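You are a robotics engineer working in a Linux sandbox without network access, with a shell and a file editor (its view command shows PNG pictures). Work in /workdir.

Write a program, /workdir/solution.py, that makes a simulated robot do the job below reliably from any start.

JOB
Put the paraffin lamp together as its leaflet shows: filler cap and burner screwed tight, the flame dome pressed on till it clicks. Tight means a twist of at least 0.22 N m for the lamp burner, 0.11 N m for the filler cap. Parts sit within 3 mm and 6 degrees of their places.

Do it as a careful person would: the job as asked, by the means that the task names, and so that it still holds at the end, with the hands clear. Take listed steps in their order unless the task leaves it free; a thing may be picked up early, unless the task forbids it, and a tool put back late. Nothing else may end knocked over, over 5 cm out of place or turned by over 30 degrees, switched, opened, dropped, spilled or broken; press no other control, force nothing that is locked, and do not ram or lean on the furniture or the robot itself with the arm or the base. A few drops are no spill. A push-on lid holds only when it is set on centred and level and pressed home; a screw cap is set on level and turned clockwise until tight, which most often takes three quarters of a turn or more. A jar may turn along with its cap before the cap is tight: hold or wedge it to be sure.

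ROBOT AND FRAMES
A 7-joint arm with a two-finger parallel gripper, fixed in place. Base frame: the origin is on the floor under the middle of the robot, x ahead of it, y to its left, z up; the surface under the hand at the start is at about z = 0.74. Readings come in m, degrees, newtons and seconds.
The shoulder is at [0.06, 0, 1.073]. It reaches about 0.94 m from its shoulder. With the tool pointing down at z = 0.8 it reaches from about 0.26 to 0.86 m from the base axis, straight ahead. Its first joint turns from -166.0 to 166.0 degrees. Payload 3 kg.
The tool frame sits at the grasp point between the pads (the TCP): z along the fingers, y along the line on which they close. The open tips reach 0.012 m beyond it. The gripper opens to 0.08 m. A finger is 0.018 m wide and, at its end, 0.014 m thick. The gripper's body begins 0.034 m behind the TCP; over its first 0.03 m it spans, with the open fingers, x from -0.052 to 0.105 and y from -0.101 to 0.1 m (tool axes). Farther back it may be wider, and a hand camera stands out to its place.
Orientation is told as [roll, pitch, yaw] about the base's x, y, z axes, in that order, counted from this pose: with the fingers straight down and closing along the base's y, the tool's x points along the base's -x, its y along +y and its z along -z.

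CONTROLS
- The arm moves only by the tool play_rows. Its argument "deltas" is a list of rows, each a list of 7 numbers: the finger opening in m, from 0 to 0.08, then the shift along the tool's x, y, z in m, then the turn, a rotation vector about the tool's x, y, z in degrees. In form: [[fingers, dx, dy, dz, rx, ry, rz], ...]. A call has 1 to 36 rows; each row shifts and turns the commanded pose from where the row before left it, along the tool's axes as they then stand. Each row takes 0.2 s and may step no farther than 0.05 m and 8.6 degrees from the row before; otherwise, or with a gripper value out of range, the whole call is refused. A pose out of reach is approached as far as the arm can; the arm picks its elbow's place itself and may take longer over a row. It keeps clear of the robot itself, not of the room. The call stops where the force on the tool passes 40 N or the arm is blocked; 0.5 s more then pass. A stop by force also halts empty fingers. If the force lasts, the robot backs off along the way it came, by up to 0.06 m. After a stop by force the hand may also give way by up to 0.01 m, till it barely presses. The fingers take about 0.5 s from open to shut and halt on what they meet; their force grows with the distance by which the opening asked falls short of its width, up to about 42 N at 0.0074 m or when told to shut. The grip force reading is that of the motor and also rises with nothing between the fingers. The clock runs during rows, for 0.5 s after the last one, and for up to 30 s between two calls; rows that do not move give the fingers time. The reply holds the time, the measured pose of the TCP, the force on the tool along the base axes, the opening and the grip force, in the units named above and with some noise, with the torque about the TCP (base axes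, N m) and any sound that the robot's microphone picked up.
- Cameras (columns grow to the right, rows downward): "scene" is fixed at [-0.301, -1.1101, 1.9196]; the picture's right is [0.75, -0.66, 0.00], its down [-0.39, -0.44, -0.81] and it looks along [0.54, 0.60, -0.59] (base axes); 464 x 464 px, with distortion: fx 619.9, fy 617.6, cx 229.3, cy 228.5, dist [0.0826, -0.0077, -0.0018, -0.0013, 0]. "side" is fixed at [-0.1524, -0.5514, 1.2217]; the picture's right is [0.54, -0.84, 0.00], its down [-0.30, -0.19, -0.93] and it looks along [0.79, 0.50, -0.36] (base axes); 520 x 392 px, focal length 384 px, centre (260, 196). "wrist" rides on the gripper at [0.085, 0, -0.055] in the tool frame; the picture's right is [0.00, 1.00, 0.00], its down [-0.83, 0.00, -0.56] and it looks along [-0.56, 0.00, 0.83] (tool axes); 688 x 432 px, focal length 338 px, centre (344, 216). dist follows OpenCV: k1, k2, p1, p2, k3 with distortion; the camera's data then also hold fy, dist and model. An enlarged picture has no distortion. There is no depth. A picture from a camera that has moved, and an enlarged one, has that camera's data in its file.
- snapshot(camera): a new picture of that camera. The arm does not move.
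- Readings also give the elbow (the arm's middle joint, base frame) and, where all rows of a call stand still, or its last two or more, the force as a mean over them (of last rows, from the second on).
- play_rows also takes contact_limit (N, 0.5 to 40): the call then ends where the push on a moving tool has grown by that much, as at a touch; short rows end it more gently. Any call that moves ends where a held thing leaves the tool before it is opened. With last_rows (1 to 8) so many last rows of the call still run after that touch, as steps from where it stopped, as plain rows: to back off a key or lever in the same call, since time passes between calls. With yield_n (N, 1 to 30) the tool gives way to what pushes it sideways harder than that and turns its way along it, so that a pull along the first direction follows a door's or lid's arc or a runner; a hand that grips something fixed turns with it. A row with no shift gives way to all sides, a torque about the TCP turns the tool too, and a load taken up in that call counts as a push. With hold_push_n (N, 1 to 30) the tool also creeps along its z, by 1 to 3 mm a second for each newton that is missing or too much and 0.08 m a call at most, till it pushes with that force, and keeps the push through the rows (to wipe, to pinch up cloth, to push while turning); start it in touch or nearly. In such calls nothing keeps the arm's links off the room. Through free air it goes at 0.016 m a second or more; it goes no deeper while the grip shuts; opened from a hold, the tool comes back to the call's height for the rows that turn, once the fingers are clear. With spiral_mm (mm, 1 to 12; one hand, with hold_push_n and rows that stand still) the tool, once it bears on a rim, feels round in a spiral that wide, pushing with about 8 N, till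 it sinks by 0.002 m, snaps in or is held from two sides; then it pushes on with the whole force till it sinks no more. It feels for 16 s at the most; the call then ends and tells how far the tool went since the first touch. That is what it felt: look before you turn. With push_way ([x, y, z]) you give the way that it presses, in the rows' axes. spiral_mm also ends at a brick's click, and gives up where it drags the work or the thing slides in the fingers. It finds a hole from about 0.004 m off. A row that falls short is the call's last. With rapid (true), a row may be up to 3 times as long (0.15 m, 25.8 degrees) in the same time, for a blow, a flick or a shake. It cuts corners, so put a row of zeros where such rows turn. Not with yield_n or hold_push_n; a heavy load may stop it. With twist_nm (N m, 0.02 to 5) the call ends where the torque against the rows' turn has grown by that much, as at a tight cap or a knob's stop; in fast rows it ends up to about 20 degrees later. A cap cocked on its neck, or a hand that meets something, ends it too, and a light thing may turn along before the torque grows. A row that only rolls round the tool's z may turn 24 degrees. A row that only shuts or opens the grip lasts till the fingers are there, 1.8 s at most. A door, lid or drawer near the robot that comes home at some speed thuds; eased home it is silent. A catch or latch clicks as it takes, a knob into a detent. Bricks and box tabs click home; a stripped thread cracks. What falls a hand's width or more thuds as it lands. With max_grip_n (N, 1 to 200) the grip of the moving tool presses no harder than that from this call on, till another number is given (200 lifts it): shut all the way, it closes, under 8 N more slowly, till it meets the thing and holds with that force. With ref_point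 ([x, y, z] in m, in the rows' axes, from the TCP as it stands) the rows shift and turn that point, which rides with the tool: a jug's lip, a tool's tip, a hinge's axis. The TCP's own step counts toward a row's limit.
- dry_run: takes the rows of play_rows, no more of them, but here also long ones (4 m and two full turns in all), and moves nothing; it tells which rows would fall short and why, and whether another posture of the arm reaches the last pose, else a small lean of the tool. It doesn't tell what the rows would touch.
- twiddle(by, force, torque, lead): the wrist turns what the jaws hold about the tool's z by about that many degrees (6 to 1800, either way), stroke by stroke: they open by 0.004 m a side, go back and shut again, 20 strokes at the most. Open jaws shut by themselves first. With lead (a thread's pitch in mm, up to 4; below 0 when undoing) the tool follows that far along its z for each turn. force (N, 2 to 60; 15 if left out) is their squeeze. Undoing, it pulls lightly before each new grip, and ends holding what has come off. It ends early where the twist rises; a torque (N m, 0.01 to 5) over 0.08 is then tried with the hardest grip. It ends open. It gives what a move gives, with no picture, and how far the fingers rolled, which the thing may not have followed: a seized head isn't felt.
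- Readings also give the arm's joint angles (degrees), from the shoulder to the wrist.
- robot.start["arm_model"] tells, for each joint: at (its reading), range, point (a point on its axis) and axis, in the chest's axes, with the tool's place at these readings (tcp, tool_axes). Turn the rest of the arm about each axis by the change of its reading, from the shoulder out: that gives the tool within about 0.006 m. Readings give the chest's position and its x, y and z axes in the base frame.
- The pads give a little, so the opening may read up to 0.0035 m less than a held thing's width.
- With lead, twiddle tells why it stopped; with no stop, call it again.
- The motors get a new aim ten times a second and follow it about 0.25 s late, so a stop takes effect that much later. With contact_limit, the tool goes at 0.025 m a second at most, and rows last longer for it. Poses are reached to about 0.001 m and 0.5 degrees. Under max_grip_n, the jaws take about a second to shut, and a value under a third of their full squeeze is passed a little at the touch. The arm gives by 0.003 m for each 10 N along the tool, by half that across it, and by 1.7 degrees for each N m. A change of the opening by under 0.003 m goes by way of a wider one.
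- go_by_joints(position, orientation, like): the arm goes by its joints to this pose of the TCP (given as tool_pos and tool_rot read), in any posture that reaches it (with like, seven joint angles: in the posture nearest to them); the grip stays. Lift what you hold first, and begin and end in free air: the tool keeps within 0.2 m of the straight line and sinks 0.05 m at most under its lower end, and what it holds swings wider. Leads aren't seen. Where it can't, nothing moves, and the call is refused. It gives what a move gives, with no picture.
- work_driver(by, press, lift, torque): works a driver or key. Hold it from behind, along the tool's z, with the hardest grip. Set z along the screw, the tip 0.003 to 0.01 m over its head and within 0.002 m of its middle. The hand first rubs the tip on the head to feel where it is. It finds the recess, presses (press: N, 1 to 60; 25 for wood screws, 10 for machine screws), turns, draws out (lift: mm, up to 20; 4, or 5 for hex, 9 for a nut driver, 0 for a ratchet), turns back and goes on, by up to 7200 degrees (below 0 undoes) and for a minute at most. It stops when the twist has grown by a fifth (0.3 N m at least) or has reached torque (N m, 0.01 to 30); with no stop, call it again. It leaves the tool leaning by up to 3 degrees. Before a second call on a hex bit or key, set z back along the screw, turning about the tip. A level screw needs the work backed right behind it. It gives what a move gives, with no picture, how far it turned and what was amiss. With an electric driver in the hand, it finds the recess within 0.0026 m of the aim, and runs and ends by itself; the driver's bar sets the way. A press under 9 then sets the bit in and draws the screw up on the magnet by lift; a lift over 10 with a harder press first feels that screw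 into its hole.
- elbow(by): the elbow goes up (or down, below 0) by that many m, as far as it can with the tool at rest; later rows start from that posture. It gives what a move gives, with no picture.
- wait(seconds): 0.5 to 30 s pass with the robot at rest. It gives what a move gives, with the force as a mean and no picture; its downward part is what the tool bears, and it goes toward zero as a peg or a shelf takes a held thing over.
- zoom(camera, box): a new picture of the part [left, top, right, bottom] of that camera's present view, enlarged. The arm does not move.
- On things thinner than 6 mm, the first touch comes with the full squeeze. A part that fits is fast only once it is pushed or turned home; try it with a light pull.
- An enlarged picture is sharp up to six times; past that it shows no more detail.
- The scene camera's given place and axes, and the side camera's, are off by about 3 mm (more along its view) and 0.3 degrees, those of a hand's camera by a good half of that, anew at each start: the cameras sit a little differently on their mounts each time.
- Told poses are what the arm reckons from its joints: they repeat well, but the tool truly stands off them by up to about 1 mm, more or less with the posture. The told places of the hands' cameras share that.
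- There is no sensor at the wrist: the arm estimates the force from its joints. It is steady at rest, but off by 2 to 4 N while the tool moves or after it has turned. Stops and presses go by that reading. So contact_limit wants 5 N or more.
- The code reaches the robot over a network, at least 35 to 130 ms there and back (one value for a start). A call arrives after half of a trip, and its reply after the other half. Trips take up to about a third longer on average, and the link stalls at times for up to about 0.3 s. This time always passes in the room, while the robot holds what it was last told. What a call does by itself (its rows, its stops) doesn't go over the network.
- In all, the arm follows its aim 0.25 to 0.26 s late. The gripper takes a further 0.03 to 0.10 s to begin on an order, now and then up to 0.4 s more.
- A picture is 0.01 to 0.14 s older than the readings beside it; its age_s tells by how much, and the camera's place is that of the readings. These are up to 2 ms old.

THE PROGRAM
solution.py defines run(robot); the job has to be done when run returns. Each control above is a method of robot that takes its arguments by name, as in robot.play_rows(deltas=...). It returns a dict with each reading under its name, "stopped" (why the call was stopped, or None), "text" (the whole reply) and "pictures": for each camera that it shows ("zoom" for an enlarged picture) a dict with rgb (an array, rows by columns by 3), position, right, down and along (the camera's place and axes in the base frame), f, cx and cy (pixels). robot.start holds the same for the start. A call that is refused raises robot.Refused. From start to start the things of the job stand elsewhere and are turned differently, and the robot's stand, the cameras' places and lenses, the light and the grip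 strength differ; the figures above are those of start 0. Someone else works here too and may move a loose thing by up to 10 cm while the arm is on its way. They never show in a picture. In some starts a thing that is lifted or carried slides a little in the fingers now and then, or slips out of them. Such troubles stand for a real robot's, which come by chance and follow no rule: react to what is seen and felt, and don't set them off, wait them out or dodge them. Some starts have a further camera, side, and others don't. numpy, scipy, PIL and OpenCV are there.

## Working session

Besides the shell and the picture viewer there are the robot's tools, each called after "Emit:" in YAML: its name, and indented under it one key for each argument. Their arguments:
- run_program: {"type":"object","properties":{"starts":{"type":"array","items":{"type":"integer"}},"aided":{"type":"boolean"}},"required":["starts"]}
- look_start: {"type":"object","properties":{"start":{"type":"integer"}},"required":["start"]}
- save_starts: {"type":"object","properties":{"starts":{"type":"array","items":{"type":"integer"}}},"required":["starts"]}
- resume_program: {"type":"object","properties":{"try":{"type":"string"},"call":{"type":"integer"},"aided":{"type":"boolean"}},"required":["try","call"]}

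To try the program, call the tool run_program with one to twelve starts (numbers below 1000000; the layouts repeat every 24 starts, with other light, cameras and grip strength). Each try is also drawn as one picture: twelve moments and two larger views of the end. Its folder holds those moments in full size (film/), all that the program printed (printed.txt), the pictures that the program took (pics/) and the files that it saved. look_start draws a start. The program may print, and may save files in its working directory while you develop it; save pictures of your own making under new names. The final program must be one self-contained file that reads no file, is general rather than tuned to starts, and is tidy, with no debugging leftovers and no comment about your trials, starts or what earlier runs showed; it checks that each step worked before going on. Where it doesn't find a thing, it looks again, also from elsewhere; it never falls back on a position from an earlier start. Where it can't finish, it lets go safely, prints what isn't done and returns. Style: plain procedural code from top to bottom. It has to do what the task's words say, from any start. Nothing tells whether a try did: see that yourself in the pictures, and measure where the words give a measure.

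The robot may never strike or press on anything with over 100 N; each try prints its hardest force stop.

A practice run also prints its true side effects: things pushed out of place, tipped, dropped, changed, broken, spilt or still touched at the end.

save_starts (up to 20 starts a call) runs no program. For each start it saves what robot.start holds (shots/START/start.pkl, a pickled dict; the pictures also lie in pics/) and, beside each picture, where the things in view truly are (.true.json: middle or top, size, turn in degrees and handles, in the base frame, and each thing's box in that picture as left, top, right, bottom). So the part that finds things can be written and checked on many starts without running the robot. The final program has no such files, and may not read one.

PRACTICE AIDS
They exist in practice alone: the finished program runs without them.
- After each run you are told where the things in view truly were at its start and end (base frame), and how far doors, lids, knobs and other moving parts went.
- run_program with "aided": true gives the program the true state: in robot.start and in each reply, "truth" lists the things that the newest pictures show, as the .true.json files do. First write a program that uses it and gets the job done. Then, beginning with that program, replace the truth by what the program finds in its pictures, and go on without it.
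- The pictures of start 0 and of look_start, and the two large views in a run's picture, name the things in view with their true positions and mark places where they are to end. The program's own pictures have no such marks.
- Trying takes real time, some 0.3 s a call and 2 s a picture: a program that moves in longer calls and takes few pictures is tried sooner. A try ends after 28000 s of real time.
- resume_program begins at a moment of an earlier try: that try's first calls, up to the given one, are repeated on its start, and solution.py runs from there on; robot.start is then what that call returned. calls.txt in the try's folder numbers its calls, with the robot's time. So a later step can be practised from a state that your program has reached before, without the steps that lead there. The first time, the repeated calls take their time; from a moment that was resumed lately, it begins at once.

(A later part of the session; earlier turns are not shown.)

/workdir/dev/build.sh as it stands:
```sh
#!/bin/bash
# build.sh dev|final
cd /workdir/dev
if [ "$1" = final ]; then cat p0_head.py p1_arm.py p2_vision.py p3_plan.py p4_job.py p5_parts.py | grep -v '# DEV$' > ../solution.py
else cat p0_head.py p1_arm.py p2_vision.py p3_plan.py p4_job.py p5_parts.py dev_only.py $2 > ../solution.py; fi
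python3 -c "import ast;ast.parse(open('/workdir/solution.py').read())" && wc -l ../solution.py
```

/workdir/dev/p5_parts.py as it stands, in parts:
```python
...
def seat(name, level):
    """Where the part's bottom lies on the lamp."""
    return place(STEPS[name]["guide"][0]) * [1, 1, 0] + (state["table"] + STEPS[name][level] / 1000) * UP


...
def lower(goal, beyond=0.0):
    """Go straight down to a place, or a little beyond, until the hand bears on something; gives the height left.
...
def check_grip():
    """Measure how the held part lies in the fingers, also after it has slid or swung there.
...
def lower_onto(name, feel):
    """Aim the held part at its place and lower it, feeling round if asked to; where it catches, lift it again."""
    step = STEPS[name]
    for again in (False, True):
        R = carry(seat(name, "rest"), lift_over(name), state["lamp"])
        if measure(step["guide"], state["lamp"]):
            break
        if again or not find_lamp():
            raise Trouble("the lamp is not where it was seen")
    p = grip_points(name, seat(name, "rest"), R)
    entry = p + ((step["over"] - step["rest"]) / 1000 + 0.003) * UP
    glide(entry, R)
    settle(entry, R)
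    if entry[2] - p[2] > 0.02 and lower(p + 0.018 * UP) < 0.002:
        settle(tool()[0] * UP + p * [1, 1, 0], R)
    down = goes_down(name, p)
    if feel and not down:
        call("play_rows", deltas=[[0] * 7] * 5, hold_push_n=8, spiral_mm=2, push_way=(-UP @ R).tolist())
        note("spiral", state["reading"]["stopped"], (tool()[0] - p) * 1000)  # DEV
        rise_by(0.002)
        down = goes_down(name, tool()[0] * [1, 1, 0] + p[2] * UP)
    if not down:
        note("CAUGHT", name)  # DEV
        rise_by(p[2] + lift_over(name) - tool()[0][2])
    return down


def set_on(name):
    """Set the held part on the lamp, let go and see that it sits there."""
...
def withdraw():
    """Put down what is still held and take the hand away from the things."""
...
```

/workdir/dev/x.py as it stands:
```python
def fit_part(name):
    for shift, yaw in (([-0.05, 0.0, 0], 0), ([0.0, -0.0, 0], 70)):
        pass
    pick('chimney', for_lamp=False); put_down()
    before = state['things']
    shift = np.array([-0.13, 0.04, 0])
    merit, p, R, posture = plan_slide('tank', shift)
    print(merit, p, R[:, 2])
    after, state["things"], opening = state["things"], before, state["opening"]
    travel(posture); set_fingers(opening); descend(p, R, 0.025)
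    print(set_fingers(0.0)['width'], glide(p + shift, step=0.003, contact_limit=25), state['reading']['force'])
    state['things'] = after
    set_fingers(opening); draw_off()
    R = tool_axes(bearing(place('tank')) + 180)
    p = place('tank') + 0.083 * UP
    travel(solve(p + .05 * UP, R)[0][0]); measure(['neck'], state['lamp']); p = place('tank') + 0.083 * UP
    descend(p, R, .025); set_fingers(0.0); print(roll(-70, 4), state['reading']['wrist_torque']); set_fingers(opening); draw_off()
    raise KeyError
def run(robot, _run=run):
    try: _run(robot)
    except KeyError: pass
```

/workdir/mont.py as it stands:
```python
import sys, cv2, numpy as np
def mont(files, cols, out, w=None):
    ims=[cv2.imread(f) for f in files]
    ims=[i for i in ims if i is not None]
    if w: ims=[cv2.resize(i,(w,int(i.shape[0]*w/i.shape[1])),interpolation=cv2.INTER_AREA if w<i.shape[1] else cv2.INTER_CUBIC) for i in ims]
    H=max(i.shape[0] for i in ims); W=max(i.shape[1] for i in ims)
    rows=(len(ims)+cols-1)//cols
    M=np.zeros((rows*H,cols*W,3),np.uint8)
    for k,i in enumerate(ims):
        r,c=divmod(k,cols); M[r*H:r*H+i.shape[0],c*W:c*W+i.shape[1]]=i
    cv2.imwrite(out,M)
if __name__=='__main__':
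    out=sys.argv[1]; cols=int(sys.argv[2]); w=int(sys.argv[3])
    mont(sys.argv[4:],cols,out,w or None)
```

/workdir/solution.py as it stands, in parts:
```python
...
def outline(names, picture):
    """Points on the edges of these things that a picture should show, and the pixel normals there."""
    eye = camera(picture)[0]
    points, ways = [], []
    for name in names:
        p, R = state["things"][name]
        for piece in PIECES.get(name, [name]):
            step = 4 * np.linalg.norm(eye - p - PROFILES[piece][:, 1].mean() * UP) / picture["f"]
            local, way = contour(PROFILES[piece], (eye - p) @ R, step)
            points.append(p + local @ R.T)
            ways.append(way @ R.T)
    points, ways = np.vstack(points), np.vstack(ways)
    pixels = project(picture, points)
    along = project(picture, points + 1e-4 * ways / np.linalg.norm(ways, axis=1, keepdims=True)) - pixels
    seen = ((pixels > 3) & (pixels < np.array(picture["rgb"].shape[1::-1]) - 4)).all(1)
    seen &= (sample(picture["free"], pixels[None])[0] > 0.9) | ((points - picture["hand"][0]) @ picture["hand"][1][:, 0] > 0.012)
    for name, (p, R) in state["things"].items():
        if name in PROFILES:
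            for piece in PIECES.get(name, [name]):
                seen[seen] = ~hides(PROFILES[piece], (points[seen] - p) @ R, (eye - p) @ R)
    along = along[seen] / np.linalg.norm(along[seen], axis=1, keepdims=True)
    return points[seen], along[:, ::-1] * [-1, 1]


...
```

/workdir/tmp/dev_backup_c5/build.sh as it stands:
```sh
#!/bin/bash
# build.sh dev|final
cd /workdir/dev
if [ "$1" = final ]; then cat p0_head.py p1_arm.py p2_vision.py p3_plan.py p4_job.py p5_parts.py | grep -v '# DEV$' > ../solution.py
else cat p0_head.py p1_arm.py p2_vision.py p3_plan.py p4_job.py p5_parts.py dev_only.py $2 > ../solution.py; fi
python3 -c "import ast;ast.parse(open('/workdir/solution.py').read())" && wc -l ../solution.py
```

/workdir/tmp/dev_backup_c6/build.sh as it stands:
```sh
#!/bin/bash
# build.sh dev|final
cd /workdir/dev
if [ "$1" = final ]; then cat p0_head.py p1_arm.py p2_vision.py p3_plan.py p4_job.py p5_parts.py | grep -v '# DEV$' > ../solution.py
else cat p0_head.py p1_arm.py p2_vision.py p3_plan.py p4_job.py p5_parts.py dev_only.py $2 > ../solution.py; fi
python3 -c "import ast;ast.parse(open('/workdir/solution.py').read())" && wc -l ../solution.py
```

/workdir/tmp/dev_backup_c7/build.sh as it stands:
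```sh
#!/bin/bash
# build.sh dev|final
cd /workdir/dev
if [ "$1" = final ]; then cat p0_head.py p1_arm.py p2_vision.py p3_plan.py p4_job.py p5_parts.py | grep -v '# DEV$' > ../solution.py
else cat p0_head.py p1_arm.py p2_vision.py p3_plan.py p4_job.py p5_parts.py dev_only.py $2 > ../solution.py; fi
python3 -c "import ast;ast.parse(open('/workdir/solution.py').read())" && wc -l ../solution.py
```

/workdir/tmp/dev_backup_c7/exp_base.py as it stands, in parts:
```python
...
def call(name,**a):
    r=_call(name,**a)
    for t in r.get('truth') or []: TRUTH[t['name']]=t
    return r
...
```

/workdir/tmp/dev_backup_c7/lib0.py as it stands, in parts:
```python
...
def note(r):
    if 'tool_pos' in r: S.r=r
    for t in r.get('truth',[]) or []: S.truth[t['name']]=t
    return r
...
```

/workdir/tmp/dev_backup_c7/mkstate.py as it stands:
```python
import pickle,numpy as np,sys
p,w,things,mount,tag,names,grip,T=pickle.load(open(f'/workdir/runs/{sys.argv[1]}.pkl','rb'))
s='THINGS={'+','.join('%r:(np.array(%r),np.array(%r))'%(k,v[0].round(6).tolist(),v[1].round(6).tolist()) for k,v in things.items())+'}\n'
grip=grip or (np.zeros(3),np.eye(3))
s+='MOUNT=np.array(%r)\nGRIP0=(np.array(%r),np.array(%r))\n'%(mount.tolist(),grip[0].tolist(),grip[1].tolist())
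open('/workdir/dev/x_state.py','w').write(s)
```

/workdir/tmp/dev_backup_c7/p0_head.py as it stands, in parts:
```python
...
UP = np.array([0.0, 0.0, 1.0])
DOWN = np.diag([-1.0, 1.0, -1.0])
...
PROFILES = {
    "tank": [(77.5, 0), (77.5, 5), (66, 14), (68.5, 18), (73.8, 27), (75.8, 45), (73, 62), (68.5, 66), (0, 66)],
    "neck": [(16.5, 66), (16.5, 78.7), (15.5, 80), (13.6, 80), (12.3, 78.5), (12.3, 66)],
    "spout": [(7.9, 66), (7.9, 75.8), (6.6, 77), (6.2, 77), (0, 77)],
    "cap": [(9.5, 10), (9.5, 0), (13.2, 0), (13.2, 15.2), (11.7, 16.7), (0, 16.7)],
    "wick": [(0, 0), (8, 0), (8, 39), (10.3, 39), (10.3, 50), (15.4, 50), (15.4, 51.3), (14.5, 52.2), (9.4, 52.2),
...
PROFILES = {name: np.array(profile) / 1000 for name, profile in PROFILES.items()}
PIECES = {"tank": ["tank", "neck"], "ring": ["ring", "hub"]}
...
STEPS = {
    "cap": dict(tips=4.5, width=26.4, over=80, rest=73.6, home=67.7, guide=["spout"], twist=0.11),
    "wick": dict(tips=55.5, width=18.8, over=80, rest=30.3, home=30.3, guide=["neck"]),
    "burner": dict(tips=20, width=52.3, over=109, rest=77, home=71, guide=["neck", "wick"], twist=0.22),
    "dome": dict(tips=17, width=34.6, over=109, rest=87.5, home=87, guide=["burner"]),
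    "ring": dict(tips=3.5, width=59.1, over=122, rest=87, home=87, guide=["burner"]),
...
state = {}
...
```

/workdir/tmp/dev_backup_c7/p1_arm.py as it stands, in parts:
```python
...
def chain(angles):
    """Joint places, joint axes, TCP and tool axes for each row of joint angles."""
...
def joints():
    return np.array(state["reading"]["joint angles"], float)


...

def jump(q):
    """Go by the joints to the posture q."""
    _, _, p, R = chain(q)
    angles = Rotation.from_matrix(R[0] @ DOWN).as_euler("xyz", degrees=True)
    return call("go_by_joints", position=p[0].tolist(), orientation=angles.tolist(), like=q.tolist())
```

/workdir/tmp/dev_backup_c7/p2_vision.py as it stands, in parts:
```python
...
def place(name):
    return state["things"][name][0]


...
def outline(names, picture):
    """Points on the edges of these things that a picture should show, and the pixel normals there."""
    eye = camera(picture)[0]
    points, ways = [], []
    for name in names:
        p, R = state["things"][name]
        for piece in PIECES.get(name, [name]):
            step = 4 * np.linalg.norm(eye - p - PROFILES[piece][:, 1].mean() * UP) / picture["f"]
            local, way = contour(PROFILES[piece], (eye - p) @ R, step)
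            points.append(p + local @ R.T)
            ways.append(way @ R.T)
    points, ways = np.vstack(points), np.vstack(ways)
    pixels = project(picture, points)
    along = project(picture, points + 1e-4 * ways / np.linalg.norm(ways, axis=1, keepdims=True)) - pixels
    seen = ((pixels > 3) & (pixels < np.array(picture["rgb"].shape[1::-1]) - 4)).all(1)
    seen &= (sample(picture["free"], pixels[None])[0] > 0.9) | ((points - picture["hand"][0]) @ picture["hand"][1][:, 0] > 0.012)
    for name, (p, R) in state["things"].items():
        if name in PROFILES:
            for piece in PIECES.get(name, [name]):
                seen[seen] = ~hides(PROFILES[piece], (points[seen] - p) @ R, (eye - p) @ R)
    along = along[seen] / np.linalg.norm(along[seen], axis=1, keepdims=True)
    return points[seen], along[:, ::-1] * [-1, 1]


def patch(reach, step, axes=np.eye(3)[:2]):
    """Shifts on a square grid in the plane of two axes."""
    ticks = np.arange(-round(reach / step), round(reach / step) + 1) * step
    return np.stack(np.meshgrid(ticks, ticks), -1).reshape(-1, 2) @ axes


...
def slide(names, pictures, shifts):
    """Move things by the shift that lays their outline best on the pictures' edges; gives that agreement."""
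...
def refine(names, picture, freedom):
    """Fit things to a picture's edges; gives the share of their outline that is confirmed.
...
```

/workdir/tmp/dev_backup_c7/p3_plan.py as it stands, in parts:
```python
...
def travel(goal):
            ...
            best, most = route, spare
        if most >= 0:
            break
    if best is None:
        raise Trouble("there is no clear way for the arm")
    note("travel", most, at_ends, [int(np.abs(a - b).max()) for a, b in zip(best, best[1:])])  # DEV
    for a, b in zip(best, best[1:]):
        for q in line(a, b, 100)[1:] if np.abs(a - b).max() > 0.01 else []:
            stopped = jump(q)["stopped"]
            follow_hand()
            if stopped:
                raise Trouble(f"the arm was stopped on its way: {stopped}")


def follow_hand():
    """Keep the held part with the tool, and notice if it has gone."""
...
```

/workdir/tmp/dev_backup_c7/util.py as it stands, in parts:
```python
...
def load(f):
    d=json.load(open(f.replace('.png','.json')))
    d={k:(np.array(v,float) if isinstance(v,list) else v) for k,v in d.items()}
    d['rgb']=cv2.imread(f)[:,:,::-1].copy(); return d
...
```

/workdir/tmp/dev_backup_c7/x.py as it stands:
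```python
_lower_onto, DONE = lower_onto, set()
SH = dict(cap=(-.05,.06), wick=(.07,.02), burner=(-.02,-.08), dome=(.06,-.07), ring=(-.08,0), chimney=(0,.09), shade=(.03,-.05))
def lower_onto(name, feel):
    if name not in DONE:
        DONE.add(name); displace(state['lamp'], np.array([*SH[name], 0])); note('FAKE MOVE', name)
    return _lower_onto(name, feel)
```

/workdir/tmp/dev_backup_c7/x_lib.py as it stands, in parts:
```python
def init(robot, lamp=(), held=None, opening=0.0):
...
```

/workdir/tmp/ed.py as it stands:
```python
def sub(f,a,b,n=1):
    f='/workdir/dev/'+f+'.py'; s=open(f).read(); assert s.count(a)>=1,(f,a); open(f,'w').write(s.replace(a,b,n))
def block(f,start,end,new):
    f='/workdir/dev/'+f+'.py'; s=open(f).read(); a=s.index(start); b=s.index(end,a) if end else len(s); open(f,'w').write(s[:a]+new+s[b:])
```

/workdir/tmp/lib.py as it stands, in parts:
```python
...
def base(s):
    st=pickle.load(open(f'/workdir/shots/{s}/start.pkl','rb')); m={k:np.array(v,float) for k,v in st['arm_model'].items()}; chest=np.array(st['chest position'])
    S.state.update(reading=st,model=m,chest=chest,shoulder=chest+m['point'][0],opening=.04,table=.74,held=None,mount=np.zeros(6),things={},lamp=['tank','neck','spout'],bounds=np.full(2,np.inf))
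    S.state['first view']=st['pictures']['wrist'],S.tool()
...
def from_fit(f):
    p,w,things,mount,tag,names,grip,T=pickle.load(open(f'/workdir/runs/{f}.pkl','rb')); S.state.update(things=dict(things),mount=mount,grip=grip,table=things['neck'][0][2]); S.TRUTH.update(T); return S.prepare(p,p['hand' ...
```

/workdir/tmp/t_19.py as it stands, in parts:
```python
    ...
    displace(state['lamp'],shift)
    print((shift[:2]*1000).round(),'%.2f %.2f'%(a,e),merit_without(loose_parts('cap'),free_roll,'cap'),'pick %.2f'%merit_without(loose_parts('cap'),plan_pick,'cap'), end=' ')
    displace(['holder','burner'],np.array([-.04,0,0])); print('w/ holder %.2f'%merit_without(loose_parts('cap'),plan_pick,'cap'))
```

```bash
cd /workdir; grep -E "slide|nudge|offset|TROUBLE|strokes|yaw|twiddle 1|found tank|CAUGHT|STOP|put down|pick" runs/062_start19/log.txt | cut -c1-150; echo; grep -E "nudge|offset|TROUBLE" runs/062_start16/log.txt | cut -c1-150; grep -B6 -A8 TROUBLE runs/062_start19/log.txt | cut -c1-150
```

```text
20 t24 found tank 0.657 0.387 err[-4.   2.5] 4 [0 0 1]
62 t144 slide cap 0 180 1.92 tank [-0.065 0.046 0]
90 t188 found tank 0.702 0.403 err[0.  1.5] 5 [0 0 1]
122 t245 found tank 0.651 0.437 err[0. 1.] 5 [0 0 1]
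124 t258 pick cap (-inf 0.16 -inf -inf -inf -inf -inf)
125 t266 pick cap (-inf 0.62 -inf -inf -inf -inf -inf)
126 t273 pick cap (-inf 0.62 -inf -inf -inf -inf -inf)
127 t279 pick cap (-inf 0.16 -inf -inf -inf -inf -inf)
128 t286 pick cap (-inf 0.16 -inf -inf -inf -inf -inf)
129 t292 pick cap (-inf 0.16 -inf -inf -inf -inf -inf)
130 t299 pick cap (-inf 0.16 -inf -inf -inf -inf -inf)
131 t307 pick cap (-inf 0.16 -inf -inf -inf -inf -inf)
132 t315 pick burner (1.47)
143 t328 put down burner [0.626 -0.051 0.739] 0.27 0
158 t354 pick cap (-inf 0.64 -inf -inf -inf -inf -inf)
197 t403 strokes cap 240
232 t489 twiddle 1.07e+03 [1.5 -1.1 -0.3] (1.1 0.1 -3.1) 3 the twist at the wrist rose to the torque asked for
244 t501 yaw cap (271 -15)
245 t503 pick wick (1.48)
291 t557 pick chimney (1.48)
311 t578 put down chimney [0.626 -0.149 0.739] 0.255 0
323 t592 pick burner (1.3)
366 t642 strokes burner 240
403 t734 twiddle 1.1e+03 [0.762 -0.28 0.597] (1.5 -1.5 -0.8) 3 the twist at the wrist rose to the torque asked for
415 t748 yaw burner (58 -16)
416 t748 offset [0.084 -0.613 -0] [0.618 0.808] fit26
417 t750 strokes burner 240
437 t777 strokes burner 240
456 t796 nudge 28.3 0.608 [0.047 -0.607 0]
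459 t799 nudge 27.5 0.582 [0.099 -0.574 0]
462 t802 nudge 26.7 0.593 [0.039 -0.593 0]
465 t804 nudge 25.9 0.574 [0.043 -0.574 0]
468 t806 nudge 25.1 0.218 [0.003 -0.22 0]
471 t810 strokes burner 240
497 t853 yaw burner (59 -17)
498 t853 offset [0.091 -0.225 -0] [0.632 0.836] fit37
499 t855 pick dome (0.46 0.62 0.55 0.46 -inf -inf 0.58)
542 t904 pick ring (-inf -inf 0.77 0.21 -inf -inf -inf)
585 t953 pick chimney (1.47)
622 t993 pick shade (0.28 -inf)
623 t995 pick shade (0.28 -inf)
646 t1028 TROUBLE go_by_joints was refused: it found no way there; nothing moved
647 t1029 put down shade [0.645 0.047 0.739] 62.3 0
675 t1070 found tank 0.635 0.41 err[-1.5  1. ] 5 [0 0 1]
676 t1079 pick shade (0.88)

259 t428 offset [0.104 0.075 -0] [0.579 0.819] fit20
623 t995 travel 0.003 [0.025 0.043] (52 78 18)
632 t1010 measure (shade) 0.652 0.44 [-0.459 -0.023 0] err[-0.5  1. ] fit53
638 t1017 lower [0.488 0.526 0.117] (-0.9 -0.1 -0.3)
643 t1022 grip shade 0.0503 25.3
644 t1022 inhand shade 0.96 1 [1.3 -0.7 -1.6] [-0.034 -0.061 -0.064] fit54
645 t1024 travel 0.00168 [0.044 0.034] (26 126 22)
646 t1028 TROUBLE go_by_joints was refused: it found no way there; nothing moved
647 t1029 put down shade [0.645 0.047 0.739] 62.3 0
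647 t1029 travel 0.015 [0.047 0.047] (0 249 42)
657 t1045 inhand shade 0.916 1 [1.3 0.2 -0.5] [0.068 -0.017 0.131] fit55
659 t1049 lower [0.225 0.338 0.344] (-0.7 0.4 1.3)
662 t1053 travel 0.003 [0.032 0.047] (0 80 0)
665 t1057 travel 0.015 [0.047 0.047] (0 32 0)
667 t1059 travel 0.015 [0.047 0.047] (0 41 0)
669 t1061 travel 0.015 [0.047 0.047] (0 180 0)
```

```bash
cd /workdir/tmp; python3 - <<'E'
from ed import *
block('p1_arm','def jump',None,'''def jump(q):
    """Go by the joints to the posture q, in halves if that is refused; tells why it stopped, if it did."""
    _, _, p, R = chain(q)
    angles = Rotation.from_matrix(R[0] @ DOWN).as_euler("xyz", degrees=True)
    try:
        stopped = call("go_by_joints", position=p[0].tolist(), orientation=angles.tolist(), like=q.tolist())["stopped"]
    except Trouble:
        note("REFUSED", q, joints())  # DEV
        if np.abs(q - joints()).max() < 20:
            raise
        return jump((q + joints()) / 2) or jump(q)
    follow_hand()
    return stopped
''')
sub('p3_plan','''            stopped = jump(q)["stopped"]
            follow_hand()
            if stopped:
''','''            if stopped := jump(q):
''')
E
cd ..; grep -n "jump(" dev/p*.py; sed -n 640,648p runs/062_start19/calls.txt
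```

```text
dev/p1_arm.py:120:def jump(q):
dev/p1_arm.py:130:        return jump((q + joints()) / 2) or jump(q)
dev/p3_plan.py:77:            if stopped := jump(q):
640 1018.9 s play_rows
641 1019.7 s play_rows
642 1020.5 s play_rows
643 1022.2 s play_rows
644 1022.3 s zoom
645 1024.1 s play_rows
646 1027.5 s go_by_joints
647 1029.1 s play_rows
648 1033.4 s go_by_joints
```

```bash
cd /workdir; python3 dev/mkstate.py 062_start19/fit54; cat > dev/x1.py <<'E'
def run(robot):
    init(robot, list(STEPS)[:-1], 'shade', 0.0)
    state['kept free'] = np.zeros((0, 3)); state['sounds'] = 'snap'; state['first_fit'] = (0.96, 0.0015)
    state["bounds"] = np.array([1.15, .21])
    follow_hand()
    set_on('shade')
    withdraw()
E
cat dev/x_state.py dev/x_lib.py dev/x1.py > dev/x.py; dev/build.sh dev x.py
```

```text
1702 ../solution.py
```

Emit:
resume_program:
  try: "062_start19"
  call: 645

```text
start 19: the program crashed; ended at 1068 s after 26 calls; force stops 0; side effects: pl shade is still touched; picture: runs/063_start19/film.png
truly, at the start (base frame, m): lamp tank middle [0.835, -0.212, 0.78], turned -2.0 degrees; wick tube middle [0.645, -0.514, 0.78], turned 68.0 degrees; shade ring middle [0.908, 0.042, 0.746], turned 104.0 degrees; lamp chimney middle [0.651, -0.165, 0.807], turned 30.0 degrees; lamp shade middle [0.744, 0.045, 0.782], turned -112.0 degrees; filler cap middle [0.725, -0.363, 0.749], turned -174.0 degrees; lamp burner middle [0.63, -0.367, 0.799], turned -82.0 degrees; flame dome middle [0.844, -0.07, 0.757], turned 168.0 degrees; wooden wick holder middle [0.624, -0.328, 0.768], turned -82.0 degrees
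truly, at the end (base frame, m): lamp tank middle [0.772, -0.166, 0.78], turned -17.0 degrees; wick tube middle [0.772, -0.166, 0.809], turned 96.0 degrees; shade ring middle [0.772, -0.166, 0.833], turned 85.0 degrees; lamp chimney middle [0.772, -0.166, 0.894], turned 30.0 degrees; lamp shade middle [0.773, -0.167, 1.02], turned 168.0 degrees; filler cap middle [0.825, -0.182, 0.816], turned -106.0 degrees; lamp burner middle [0.772, -0.166, 0.826], turned 42.0 degrees; flame dome middle [0.772, -0.166, 0.844], turned 158.0 degrees; wooden wick holder middle [0.624, -0.328, 0.768], turned -82.0 degrees
Traceback (most recent call last):
  File "solution.py", line 1701, in run
    set_on('shade')
    ~~~~~~^^^^^^^^^
  File "solution.py", line 1303, in set_on
    if not (lower_onto(name, feel=False) or lower_onto(name, feel=True)):
                                            ~~~~~~~~~~^^^^^^^^^^^^^^^^^
  File "solution.py", line 1278, in lower_onto
    R = carry(seat(name, "rest"), lift_over(name), state["lamp"])
  File "solution.py", line 1058, in carry
    raise Trouble(f"the hand can't bring the {name} to its place")
<run_path>.Trouble: the hand can't bring the shade to its place
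```

```bash
cd /workdir; cut -c1-170 runs/063_start19/log.txt; tail -22 runs/062_start19/log.txt | cut -c1-150; ls runs/063_start19 runs/063_start19/film
```

```text
1 t1024 travel 0.0017 [0.044 0.034] (26 126 22)
2 t1029 REFUSED [-36.6 23.7 23.4 131 -77.8 0.4 -132] [-67.8 50.3 53.8 135 -59.5 -23.9 -194]
3 t1030 REFUSED [-36.6 23.7 23.4 131 -77.8 0.4 -132] [-51.7 37 38 133 -70.4 -12 -161]
12 t1040 inhand shade 0.908 1 [0.7 0 -2.7] [0.03 -0.028 0.057] fit01
13 t1040 measure (ring burner chimney) 0.775 0.649 [-0.396 0.431 0]  fit02
20 t1058 lower [0.5 0.3 2.8] (-1 -0.8 -0.8)
22 t1062 lower [0.6 0.2 2.7] (-0.5 0.8 0.8)
23 t1062 inhand shade 0.617 30 [13.8 -0.1 23.9] [-18.2 0 -20.6] fit03
23 t1062 CAUGHT shade
667 t1059 travel 0.015 [0.047 0.047] (0 41 0)
669 t1061 travel 0.015 [0.047 0.047] (0 180 0)
673 t1068 travel 0.015 [0.047 0.047] (0 17 0)
675 t1070 prism leaflet [0.998 -0.54 0.739] -102 0.644
675 t1070 prism holder [0.622 -0.324 0.739] 273 0.669
675 t1070 found tank 0.635 0.41 err[-1.5  1. ] 5 [0 0 1]
675 t1070 found shade 0.819 0.411 err[0.  1.5] 5 [0 0 1]
676 t1079 pick shade (0.88)
676 t1079 travel 0.00608 [0.047 0.043] (0 214 0)
681 t1088 measure (shade) 0.752 0.471 [-0.35 -0.72 0] err[-0.4  0.8] fit56
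685 t1094 lower [0.275 0.114 0.317] (1.6 0.7 -0.5)
690 t1098 grip shade 0.0507 26.3
691 t1098 inhand shade 0.958 1 [1 -0.6 -1.3] [-0.024 -0.068 -0.044] fit57
692 t1100 travel 0.00156 [0.047 0.034] (0 34 21)
696 t1105 inhand shade 0.95 1 [0.944 -0.016 -1.16] [0.047 -0.03 0.09] fit58
697 t1105 measure (ring burner chimney) 0.691 0.385 [0.153 -0.857 0] err[-0.5  0.2] fit59
704 t1122 lower [-1.8 -2 -0.6] (-0.3 -1.3 -1.3)
709 t1129 lower [0.246 -0.174 -0.418] (0.2 -1.2 1.3)
709 t1129 set shade [0.586 -0.241 -0.416] err[-1.1  0.1]
712 t1132 measure (shade) 0.703 0.479 [0.537 -0.19 0] err[-1. -0.] fit60
712 t1132 placed shade [0.537 -0.19 0] (275 -17)
713 t1134 travel 0.015 [0.047 0.047] (0 76 0)
runs/063_start19:
calls.txt
film
film.png
fit01.jpg
fit01.pkl
fit02.jpg
fit02.pkl
fit03.jpg
fit03.pkl
log.txt
pics
printed.txt
solution.py

runs/063_start19/film:
00_0s.png
01_53s.png
02_79s.png
03_126s.png
04_185s.png
05_237s.png
06_351s.png
07_440s.png
08_611s.png
09_861s.png
10_957s.png
11_1068s.png
```

```bash
cd /workdir; R=runs/063_start19; python3 mont.py tmp/m.png 2 688 $R/fit01.jpg $R/fit03.jpg runs/062_start19/fit54.jpg runs/062_start19/fit58.jpg; cat $R/calls.txt | tail -16 | tr '\n' ';'
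```

```text
654 1038.5 s play_rows;655 1039.3 s play_rows;656 1040.1 s play_rows;657 1040.2 s zoom;658 1040.3 s zoom;659 1041.7 s play_rows;660 1042.5 s play_rows;661 1043.2 s play_rows;662 1044.0 s play_rows;663 1044.9 s play_rows;664 1052.7 s play_rows;665 1058.0 s play_rows;666 1061.1 s play_rows;667 1062.4 s play_rows;668 1062.5 s zoom;669 1067.6 s play_rows;
```

View /workdir/tmp/m.png

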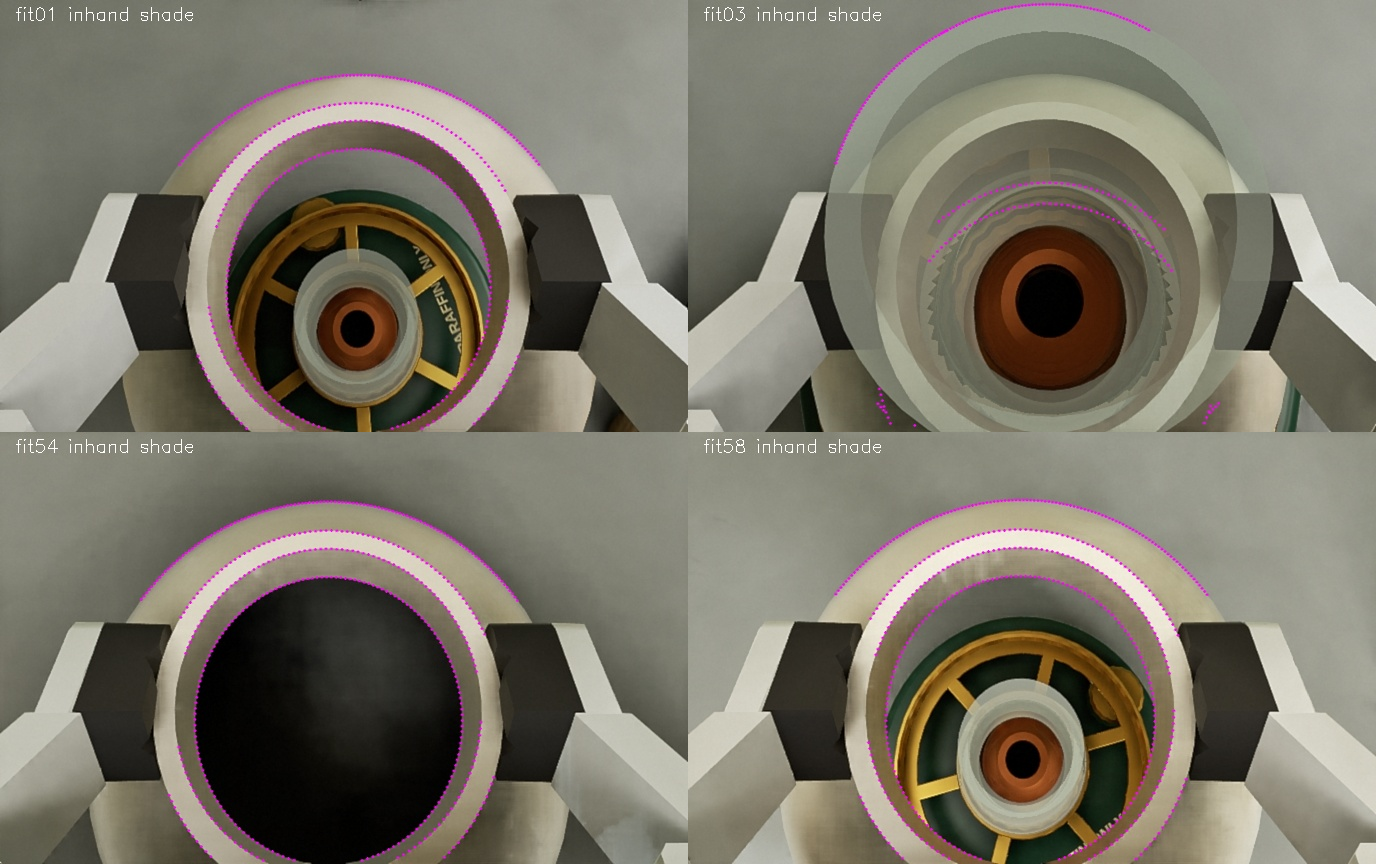

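```bash
cd /workdir/tmp; python3 - <<'E'
from ed import *
sub('p2_vision','''        if name in PROFILES:
            for piece in PIECES.get(name, [name]):
                seen[seen]''','''        # The shade, once it is down, has to be seen through the chimney's glass.
        if name in PROFILES and (name, names) != ("chimney", ["shade"]):
            for piece in PIECES.get(name, [name]):
                seen[seen]''')
sub('p5_parts','lower(p + 0.018 * UP) < 0.002:','lower(p + 0.018 * UP) < 0.005:')
E
cd ..; dev/build.sh dev; cat > tmp/t_sh.py <<'E'
from lib import *
base(4)
import glob
def note(*a,**k): print(a[:2],'%.2f'%a[2],a[3:6])
for dz in (0,.003,.007,.012):
    pic=from_fit('063_start19/fit03'); p,R=pic['hand']; g=S.state['grip']
    from scipy.spatial.transform import Rotation
    S.state.update(held='shade',width=.05,first_fit=(.96,-.0015),reading=dict(width=.05,tool_pos=p,tool_rot=Rotation.from_matrix(R@S.DOWN).as_euler('xyz',degrees=True)),grip=(g[0]+(dz-.003)*S.UP@R,g[1]))
    S.shoot=lambda *a: pic; S.note=note; S.check_grip(); print(dz,(S.place('shade')-S.seat('shade','rest'))*1000)
# placed-shade fits from earlier runs, with the chimney see-through
for f in sorted(glob.glob('/workdir/runs/0[56]*/fit*.pkl')):
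    d=pickle.load(open(f,'rb'))
    if d[4]=='measure' and d[5]==['shade'] and np.linalg.norm((d[2]['shade'][0]-d[2]['tank'][0])[:2])<.01:
        pic=from_fit(f[14:-4]); was=S.place('shade'); a=S.slide(['shade'],[pic],S.patch(.008,.0005)); s=S.refine(['shade'],pic,S.LEVEL)
        print(f[14:-4],'%.2f %.2f'%(a,s),(S.place('shade')-was)*1000)
E
cd tmp; python3 t_sh.py; grep -h -B1 "placed shade" ../runs/0[56]*/log.txt | grep measure | cut -c1-70
```

```text
1681 ../solution.py
('inhand', 'shade') 0.88 (1, array([ 1.12,  0.12, -0.7 ]), array([0.08, 0.  , 0.15]))
0 [ 0.5   0.01 -0.5 ]
('inhand', 'shade') 0.89 (1, array([-1.54,  0.12,  0.67]), array([0.08, 0.01, 0.15]))
0.003 [ 0.5   0.01 -0.48]
('inhand', 'shade') 0.84 (30, array([-5.08,  0.11,  2.51]), array([0.08, 0.01, 0.15]))
0.007 [ 0.5   0.01 -0.48]
('inhand', 'shade') 0.83 (30, array([-9.52,  0.11,  4.83]), array([0.08, 0.  , 0.15]))
0.012 [ 0.5   0.01 -0.49]
051_start107/fit54 0.67 0.47 [0.12 0.11 0.  ]
051_start223/fit41 0.67 0.56 [-0.35  0.22  0.  ]
051_start34/fit41 0.72 0.72 [-0.03 -0.14  0.  ]
051_start368/fit50 0.64 0.51 [ 0.08 -0.11  0.  ]
051_start80/fit40 0.70 0.45 [ 0.65 -0.01  0.  ]
052_start368/fit01 0.70 0.42 [-0.26 -0.35  0.  ]
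052_start368/fit29 0.71 0.58 [0.06 0.46 0.  ]
053_start24/fit41 0.70 0.49 [-0.16 -0.09  0.  ]
053_start26/fit46 0.37 0.14 [0.08 0.03 0.  ]
054_start29/fit82 0.69 0.43 [ 0.27 -0.6   0.  ]
055_start53/fit82 0.61 0.36 [-0.35  0.16  0.  ]
056_start53/fit57 0.63 0.53 [-0.07  0.35  0.  ]
062_start16/fit40 0.70 0.48 [0.5  0.08 0.  ]
062_start19/fit60 0.67 0.56 [0.29 0.71 0.  ]
519 t749 measure (shade) 0.741 0.47 [-0.159 -0.996 0] err[-0.6 -1.1] f
423 t596 measure (shade) 0.718 0.396 [0.11 0.581 0] err[-0.8  0.8] fit
394 t614 measure (shade) 0.801 0.634 [0.487 -0.077 0] err[-0.4 -1.2] f
451 t662 measure (shade) 0.754 0.507 [0.97 -0.468 0] err[1.  0.6] fit5
418 t598 measure (shade) 0.788 0.563 [0.232 -0.057 0] err[-0.8  0.5] f
294 t1064 measure (shade) 0.816 0.479 [0.632 -0.001 0] err[ 0.9 -0.3] 
465 t708 measure (shade) 0.75 0.491 [0.41 0.317 0] err[-0.9  0.5] fit4
517 t796 measure (shade) 0.548 0.189 [0.253 -0.431 0] err[-0.8 -0.1] f
791 t1144 measure (shade) 0.739 0.405 [0.743 -0.082 0] err[-0.1  0.5] 
810 t1170 measure (shade) 0.673 0.428 [0.682 0.246 0] err[-0.1 -0.2] f
524 t738 measure (shade) 0.666 0.457 [0.079 -0.301 0] err[ 0.  -0.2] f
431 t643 measure (shade) 0.724 0.388 [-1.1 0.27 0] err[-0.4  1.1] fit4
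712 t1132 measure (shade) 0.703 0.479 [0.537 -0.19 0] err[-1. -0.] fit
```

```bash
cd /workdir/tmp; python3 - <<'E'
from ed import *
sub('p2_vision','''    for name, (p, R) in state["things"].items():
        # The shade, once it is down, has to be seen through the chimney's glass.
        if name in PROFILES and (name, names) != ("chimney", ["shade"]):
''','''    # The held shade, once it is down, has to be seen through the chimney's glass.
    clear = ["chimney"] if names == [state["held"]] == ["shade"] else []
    for name, (p, R) in state["things"].items():
        if name in PROFILES and name not in clear:
''')
E
cd ..; dev/build.sh dev; cd tmp; python3 t_sh.py | head -8; cat > lint.py <<'E'
import ast,re,builtins
src=open('/workdir/solution.py').read(); t=ast.parse(src)
defs=[n.name for n in t.body if isinstance(n,(ast.FunctionDef,ast.ClassDef))]+[x.id for n in t.body if isinstance(n,ast.Assign) for x in n.targets if isinstance(x,ast.Name)]
used=[n.id for n in ast.walk(t) if isinstance(n,ast.Name) and isinstance(n.ctx,ast.Load)]
print('unused',[d for d in defs if d not in used])
for f in t.body:
    if isinstance(f,ast.FunctionDef):
        st={n.id for n in ast.walk(f) if isinstance(n,ast.Name) and isinstance(n.ctx,ast.Store)}|{a.arg for n in ast.walk(f) if isinstance(n,ast.arguments) for a in n.args+([n.kwarg] if n.kwarg else [])}|{n.name for n in ast.walk(f) if isinstance(n,ast.ExceptHandler) and n.name}
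        ld={n.id for n in ast.walk(f) if isinstance(n,ast.Name) and isinstance(n.ctx,ast.Load)}
        if st-ld-{'_'}: print(f.name,'unused locals',st-ld-{'_'})
        und=ld-st-set(defs)-set(dir(builtins))-{'np','cv2','cKDTree','Rotation'}
        if und: print(f.name,'undefined',und)
print(max(len(l) for l in src.splitlines()), [i+1 for i,l in enumerate(src.splitlines()) if len(l)>130])
E
cd ..; dev/build.sh final; python3 tmp/lint.py; cp solution.py tmp/final_v2.py
```

```text
1682 ../solution.py
('inhand', 'shade') 0.88 (1, array([ 1.12,  0.12, -0.7 ]), array([0.08, 0.  , 0.15]))
0 [ 0.5   0.01 -0.5 ]
('inhand', 'shade') 0.89 (1, array([-1.54,  0.12,  0.67]), array([0.08, 0.01, 0.15]))
0.003 [ 0.5   0.01 -0.48]
('inhand', 'shade') 0.84 (30, array([-5.08,  0.11,  2.51]), array([0.08, 0.01, 0.15]))
0.007 [ 0.5   0.01 -0.48]
('inhand', 'shade') 0.83 (30, array([-9.52,  0.11,  4.83]), array([0.08, 0.  , 0.15]))
0.012 [ 0.5   0.01 -0.49]
1593 ../solution.py
unused ['run']
sweep unused locals {'score'}
131 [650]
```

Emit:
run_program:
  starts: [20,21,22,23]

```text
start 20: the program ran to its end; ended at 742 s after 510 calls; force stops 0; side effects: none; picture: runs/064_start20/film.png
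truly, at the start (base frame, m): lamp tank middle [0.614, -0.209, 0.78], turned -53.0 degrees; wick tube middle [0.762, -0.359, 0.78], turned -111.0 degrees; shade ring middle [0.626, -0.005, 0.746], turned -90.0 degrees; lamp chimney middle [0.797, 0.07, 0.807], turned -160.0 degrees; lamp shade middle [0.626, 0.146, 0.782], turned -99.0 degrees; filler cap middle [0.843, -0.089, 0.749], turned -85.0 degrees; lamp burner middle [0.673, -0.466, 0.799], turned -60.0 degrees; flame dome middle [0.916, -0.034, 0.757], turned -48.0 degrees
truly, at the end (base frame, m): lamp tank middle [0.613, -0.21, 0.78], turned -54.0 degrees; wick tube middle [0.613, -0.21, 0.809], turned -102.0 degrees; shade ring middle [0.613, -0.209, 0.833], turned -110.0 degrees; lamp chimney middle [0.613, -0.21, 0.894], turned 170.0 degrees; lamp shade middle [0.614, -0.209, 0.871], turned -138.0 degrees; filler cap middle [0.645, -0.254, 0.816], turned -106.0 degrees; lamp burner middle [0.613, -0.21, 0.826], turned -58.0 degrees; flame dome middle [0.613, -0.21, 0.844], turned -88.0 degrees
The lamp is put together.

start 21: the program ran to its end; ended at 688 s after 466 calls; force stops 0; side effects: none; picture: runs/064_start21/film.png
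truly, at the start (base frame, m): lamp tank middle [0.691, 0.007, 0.78], turned 90.0 degrees; wick tube middle [0.62, -0.2, 0.78], turned -60.0 degrees; shade ring middle [0.659, 0.183, 0.746], turned 7.0 degrees; lamp chimney middle [0.851, 0.215, 0.807], turned 127.0 degrees; lamp shade middle [0.767, 0.365, 0.782], turned 137.0 degrees; filler cap middle [0.672, -0.148, 0.749], turned 3.0 degrees; lamp burner middle [0.521, -0.299, 0.799], turned -70.0 degrees; flame dome middle [0.883, 0.117, 0.757], turned 6.0 degrees
truly, at the end (base frame, m): lamp tank middle [0.69, 0.007, 0.78], turned 89.0 degrees; wick tube middle [0.69, 0.008, 0.809], turned -41.0 degrees; shade ring middle [0.689, 0.007, 0.833], turned -13.0 degrees; lamp chimney middle [0.69, 0.008, 0.894], turned 119.0 degrees; lamp shade middle [0.69, 0.007, 0.871], turned 109.0 degrees; filler cap middle [0.691, 0.062, 0.816], turned 22.0 degrees; lamp burner middle [0.69, 0.007, 0.826], turned -54.0 degrees; flame dome middle [0.69, 0.007, 0.844], turned 7.0 degrees
The lamp is put together.

start 22: the program ran to its end; ended at 817 s after 539 calls; force stops 0; side effects: none; picture: runs/064_start22/film.png
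truly, at the start (base frame, m): lamp tank middle [0.536, 0.187, 0.78], turned -68.0 degrees; wick tube middle [0.731, -0.072, 0.78], turned 84.0 degrees; shade ring middle [0.802, 0.29, 0.746], turned 22.0 degrees; lamp chimney middle [0.69, 0.093, 0.807], turned 134.0 degrees; lamp shade middle [0.583, 0.418, 0.782], turned 34.0 degrees; filler cap middle [0.613, -0.013, 0.749], turned 62.0 degrees; lamp burner middle [0.526, -0.143, 0.799], turned -95.0 degrees; flame dome middle [0.675, 0.016, 0.757], turned -57.0 degrees; wooden wick holder middle [0.529, -0.103, 0.768], turned -95.0 degrees
truly, at the end (base frame, m): lamp tank middle [0.534, 0.188, 0.78], turned -69.0 degrees; wick tube middle [0.535, 0.188, 0.809], turned 114.0 degrees; shade ring middle [0.534, 0.188, 0.833], turned 32.0 degrees; lamp chimney middle [0.534, 0.188, 0.894], turned 144.0 degrees; lamp shade middle [0.533, 0.187, 0.871], turned -35.0 degrees; filler cap middle [0.554, 0.137, 0.816], turned 75.0 degrees; lamp burner middle [0.534, 0.188, 0.826], turned -69.0 degrees; flame dome middle [0.534, 0.188, 0.844], turned -37.0 degrees; wooden wick holder middle [0.529, -0.103, 0.768], turned -95.0 degrees
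cap: the cap is not where it was seen
The lamp is put together.

start 23: the program ran to its end; ended at 695 s after 499 calls; force stops 0; side effects: none; picture: runs/064_start23/film.png
truly, at the start (base frame, m): lamp tank middle [0.499, -0.054, 0.78], turned 77.0 degrees; wick tube middle [0.709, 0.029, 0.78], turned 170.0 degrees; shade ring middle [0.602, 0.153, 0.746], turned 8.0 degrees; lamp chimney middle [0.801, 0.132, 0.807], turned 77.0 degrees; lamp shade middle [0.638, 0.319, 0.782], turned -22.0 degrees; filler cap middle [0.63, -0.03, 0.749], turned 178.0 degrees; lamp burner middle [0.619, -0.358, 0.799], turned -112.0 degrees; flame dome middle [0.645, -0.121, 0.757], turned -99.0 degrees; wooden wick holder middle [0.634, -0.321, 0.768], turned -112.0 degrees
truly, at the end (base frame, m): lamp tank middle [0.498, -0.053, 0.78], turned 76.0 degrees; wick tube middle [0.498, -0.053, 0.809], turned 160.0 degrees; shade ring middle [0.498, -0.052, 0.833], turned -13.0 degrees; lamp chimney middle [0.497, -0.052, 0.894], turned 57.0 degrees; lamp shade middle [0.499, -0.052, 0.871], turned -132.0 degrees; filler cap middle [0.511, 0.0, 0.816], turned 177.0 degrees; lamp burner middle [0.498, -0.053, 0.826], turned -110.0 degrees; flame dome middle [0.498, -0.053, 0.844], turned -99.0 degrees
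The lamp is put together.
```

```bash
cd /workdir; cmp solution.py tmp/final_v2.py && echo same
```

```text
same
```

Emit:
run_program:
  starts: [1003,1000,2004,3005]

```text
start 1003: the program ran to its end; ended at 1224 s after 787 calls; force stops 0; side effects: none; picture: runs/065_start1003/film.png
truly, at the start (base frame, m): lamp tank middle [0.835, -0.211, 0.78], turned -2.0 degrees; wick tube middle [0.645, -0.514, 0.78], turned 68.0 degrees; shade ring middle [0.908, 0.042, 0.746], turned 104.0 degrees; lamp chimney middle [0.651, -0.165, 0.807], turned 30.0 degrees; lamp shade middle [0.744, 0.045, 0.782], turned -112.0 degrees; filler cap middle [0.725, -0.363, 0.749], turned -174.0 degrees; lamp burner middle [0.63, -0.367, 0.799], turned -82.0 degrees; flame dome middle [0.844, -0.07, 0.757], turned 168.0 degrees
truly, at the end (base frame, m): lamp tank middle [0.776, -0.166, 0.78], turned -17.0 degrees; wick tube middle [0.776, -0.167, 0.809], turned 97.0 degrees; shade ring middle [0.776, -0.166, 0.833], turned 82.0 degrees; lamp chimney middle [0.776, -0.166, 0.894], turned 30.0 degrees; lamp shade middle [0.777, -0.166, 0.871], turned 168.0 degrees; filler cap middle [0.828, -0.182, 0.816], turned -97.0 degrees; lamp burner middle [0.776, -0.166, 0.826], turned 13.0 degrees; flame dome middle [0.776, -0.166, 0.844], turned 157.0 degrees
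cap: the cap has slipped out of the fingers
The lamp is put together.

start 1000: the program ran to its end; ended at 763 s after 533 calls; force stops 0; side effects: none; picture: runs/065_start1000/film.png
truly, at the start (base frame, m): lamp tank middle [0.665, 0.006, 0.78], turned -5.0 degrees; wick tube middle [0.713, -0.449, 0.78], turned 151.0 degrees; shade ring middle [0.491, -0.087, 0.746], turned 172.0 degrees; lamp chimney middle [0.685, 0.257, 0.807], turned -28.0 degrees; lamp shade middle [0.49, 0.274, 0.782], turned -36.0 degrees; filler cap middle [0.607, -0.141, 0.749], turned -87.0 degrees; lamp burner middle [0.531, -0.372, 0.799], turned -124.0 degrees; flame dome middle [0.823, 0.034, 0.757], turned 178.0 degrees
truly, at the end (base frame, m): lamp tank middle [0.663, 0.007, 0.78], turned -10.0 degrees; wick tube middle [0.663, 0.007, 0.809], turned 177.0 degrees; shade ring middle [0.663, 0.007, 0.833], turned -179.0 degrees; lamp chimney middle [0.662, 0.008, 0.894], turned -48.0 degrees; lamp shade middle [0.663, 0.008, 0.871], turned -89.0 degrees; filler cap middle [0.717, -0.002, 0.816], turned -81.0 degrees; lamp burner middle [0.663, 0.007, 0.826], turned -100.0 degrees; flame dome middle [0.663, 0.007, 0.844], turned 179.0 degrees
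The lamp is put together.

start 2004: the program ran to its end; ended at 844 s after 551 calls; force stops 0; side effects: none; picture: runs/065_start2004/film.png
truly, at the start (base frame, m): lamp tank middle [0.706, -0.005, 0.78], turned -100.0 degrees; wick tube middle [0.726, -0.213, 0.78], turned 80.0 degrees; shade ring middle [0.574, 0.207, 0.746], turned 74.0 degrees; lamp chimney middle [0.836, -0.161, 0.807], turned 10.0 degrees; lamp shade middle [0.944, 0.06, 0.782], turned -155.0 degrees; filler cap middle [0.677, -0.147, 0.749], turned -151.0 degrees; lamp burner middle [0.561, -0.284, 0.799], turned -106.0 degrees; flame dome middle [0.694, -0.375, 0.757], turned -38.0 degrees
truly, at the end (base frame, m): lamp tank middle [0.705, -0.005, 0.78], turned -103.0 degrees; wick tube middle [0.705, -0.006, 0.809], turned 98.0 degrees; shade ring middle [0.704, -0.006, 0.833], turned 55.0 degrees; lamp chimney middle [0.704, -0.005, 0.894], turned 16.0 degrees; lamp shade middle [0.704, -0.006, 0.871], turned 135.0 degrees; filler cap middle [0.693, -0.059, 0.816], turned -140.0 degrees; lamp burner middle [0.705, -0.005, 0.826], turned -95.0 degrees; flame dome middle [0.705, -0.005, 0.844], turned -125.0 degrees
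dome: the dome has slipped out of the fingers
The lamp is put together.

start 3005: the program ran to its end; ended at 898 s after 490 calls; force stops 0; side effects: none; picture: runs/065_start3005/film.png
truly, at the start (base frame, m): lamp tank middle [0.673, 0.029, 0.78], turned 1.0 degrees; wick tube middle [0.57, -0.257, 0.78], turned 51.0 degrees; shade ring middle [0.472, 0.142, 0.746], turned 143.0 degrees; lamp chimney middle [0.686, 0.181, 0.807], turned 99.0 degrees; lamp shade middle [0.739, 0.387, 0.782], turned -171.0 degrees; filler cap middle [0.6, -0.091, 0.749], turned -82.0 degrees; lamp burner middle [0.687, -0.285, 0.799], turned -84.0 degrees; flame dome middle [0.53, -0.1, 0.757], turned 71.0 degrees
truly, at the end (base frame, m): lamp tank middle [0.673, 0.029, 0.78], turned -1.0 degrees; wick tube middle [0.673, 0.029, 0.809], turned 80.0 degrees; shade ring middle [0.672, 0.029, 0.833], turned 123.0 degrees; lamp chimney middle [0.672, 0.03, 0.894], turned 89.0 degrees; lamp shade middle [0.673, 0.029, 0.871], turned 159.0 degrees; filler cap middle [0.728, 0.028, 0.816], turned -77.0 degrees; lamp burner middle [0.673, 0.029, 0.826], turned -71.0 degrees; flame dome middle [0.673, 0.029, 0.844], turned 81.0 degrees
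cap: the cap is not where it was seen
The lamp is put together.
```

```bash
cd /workdir; cmp solution.py tmp/final_v2.py && echo same
```

```text
same
```

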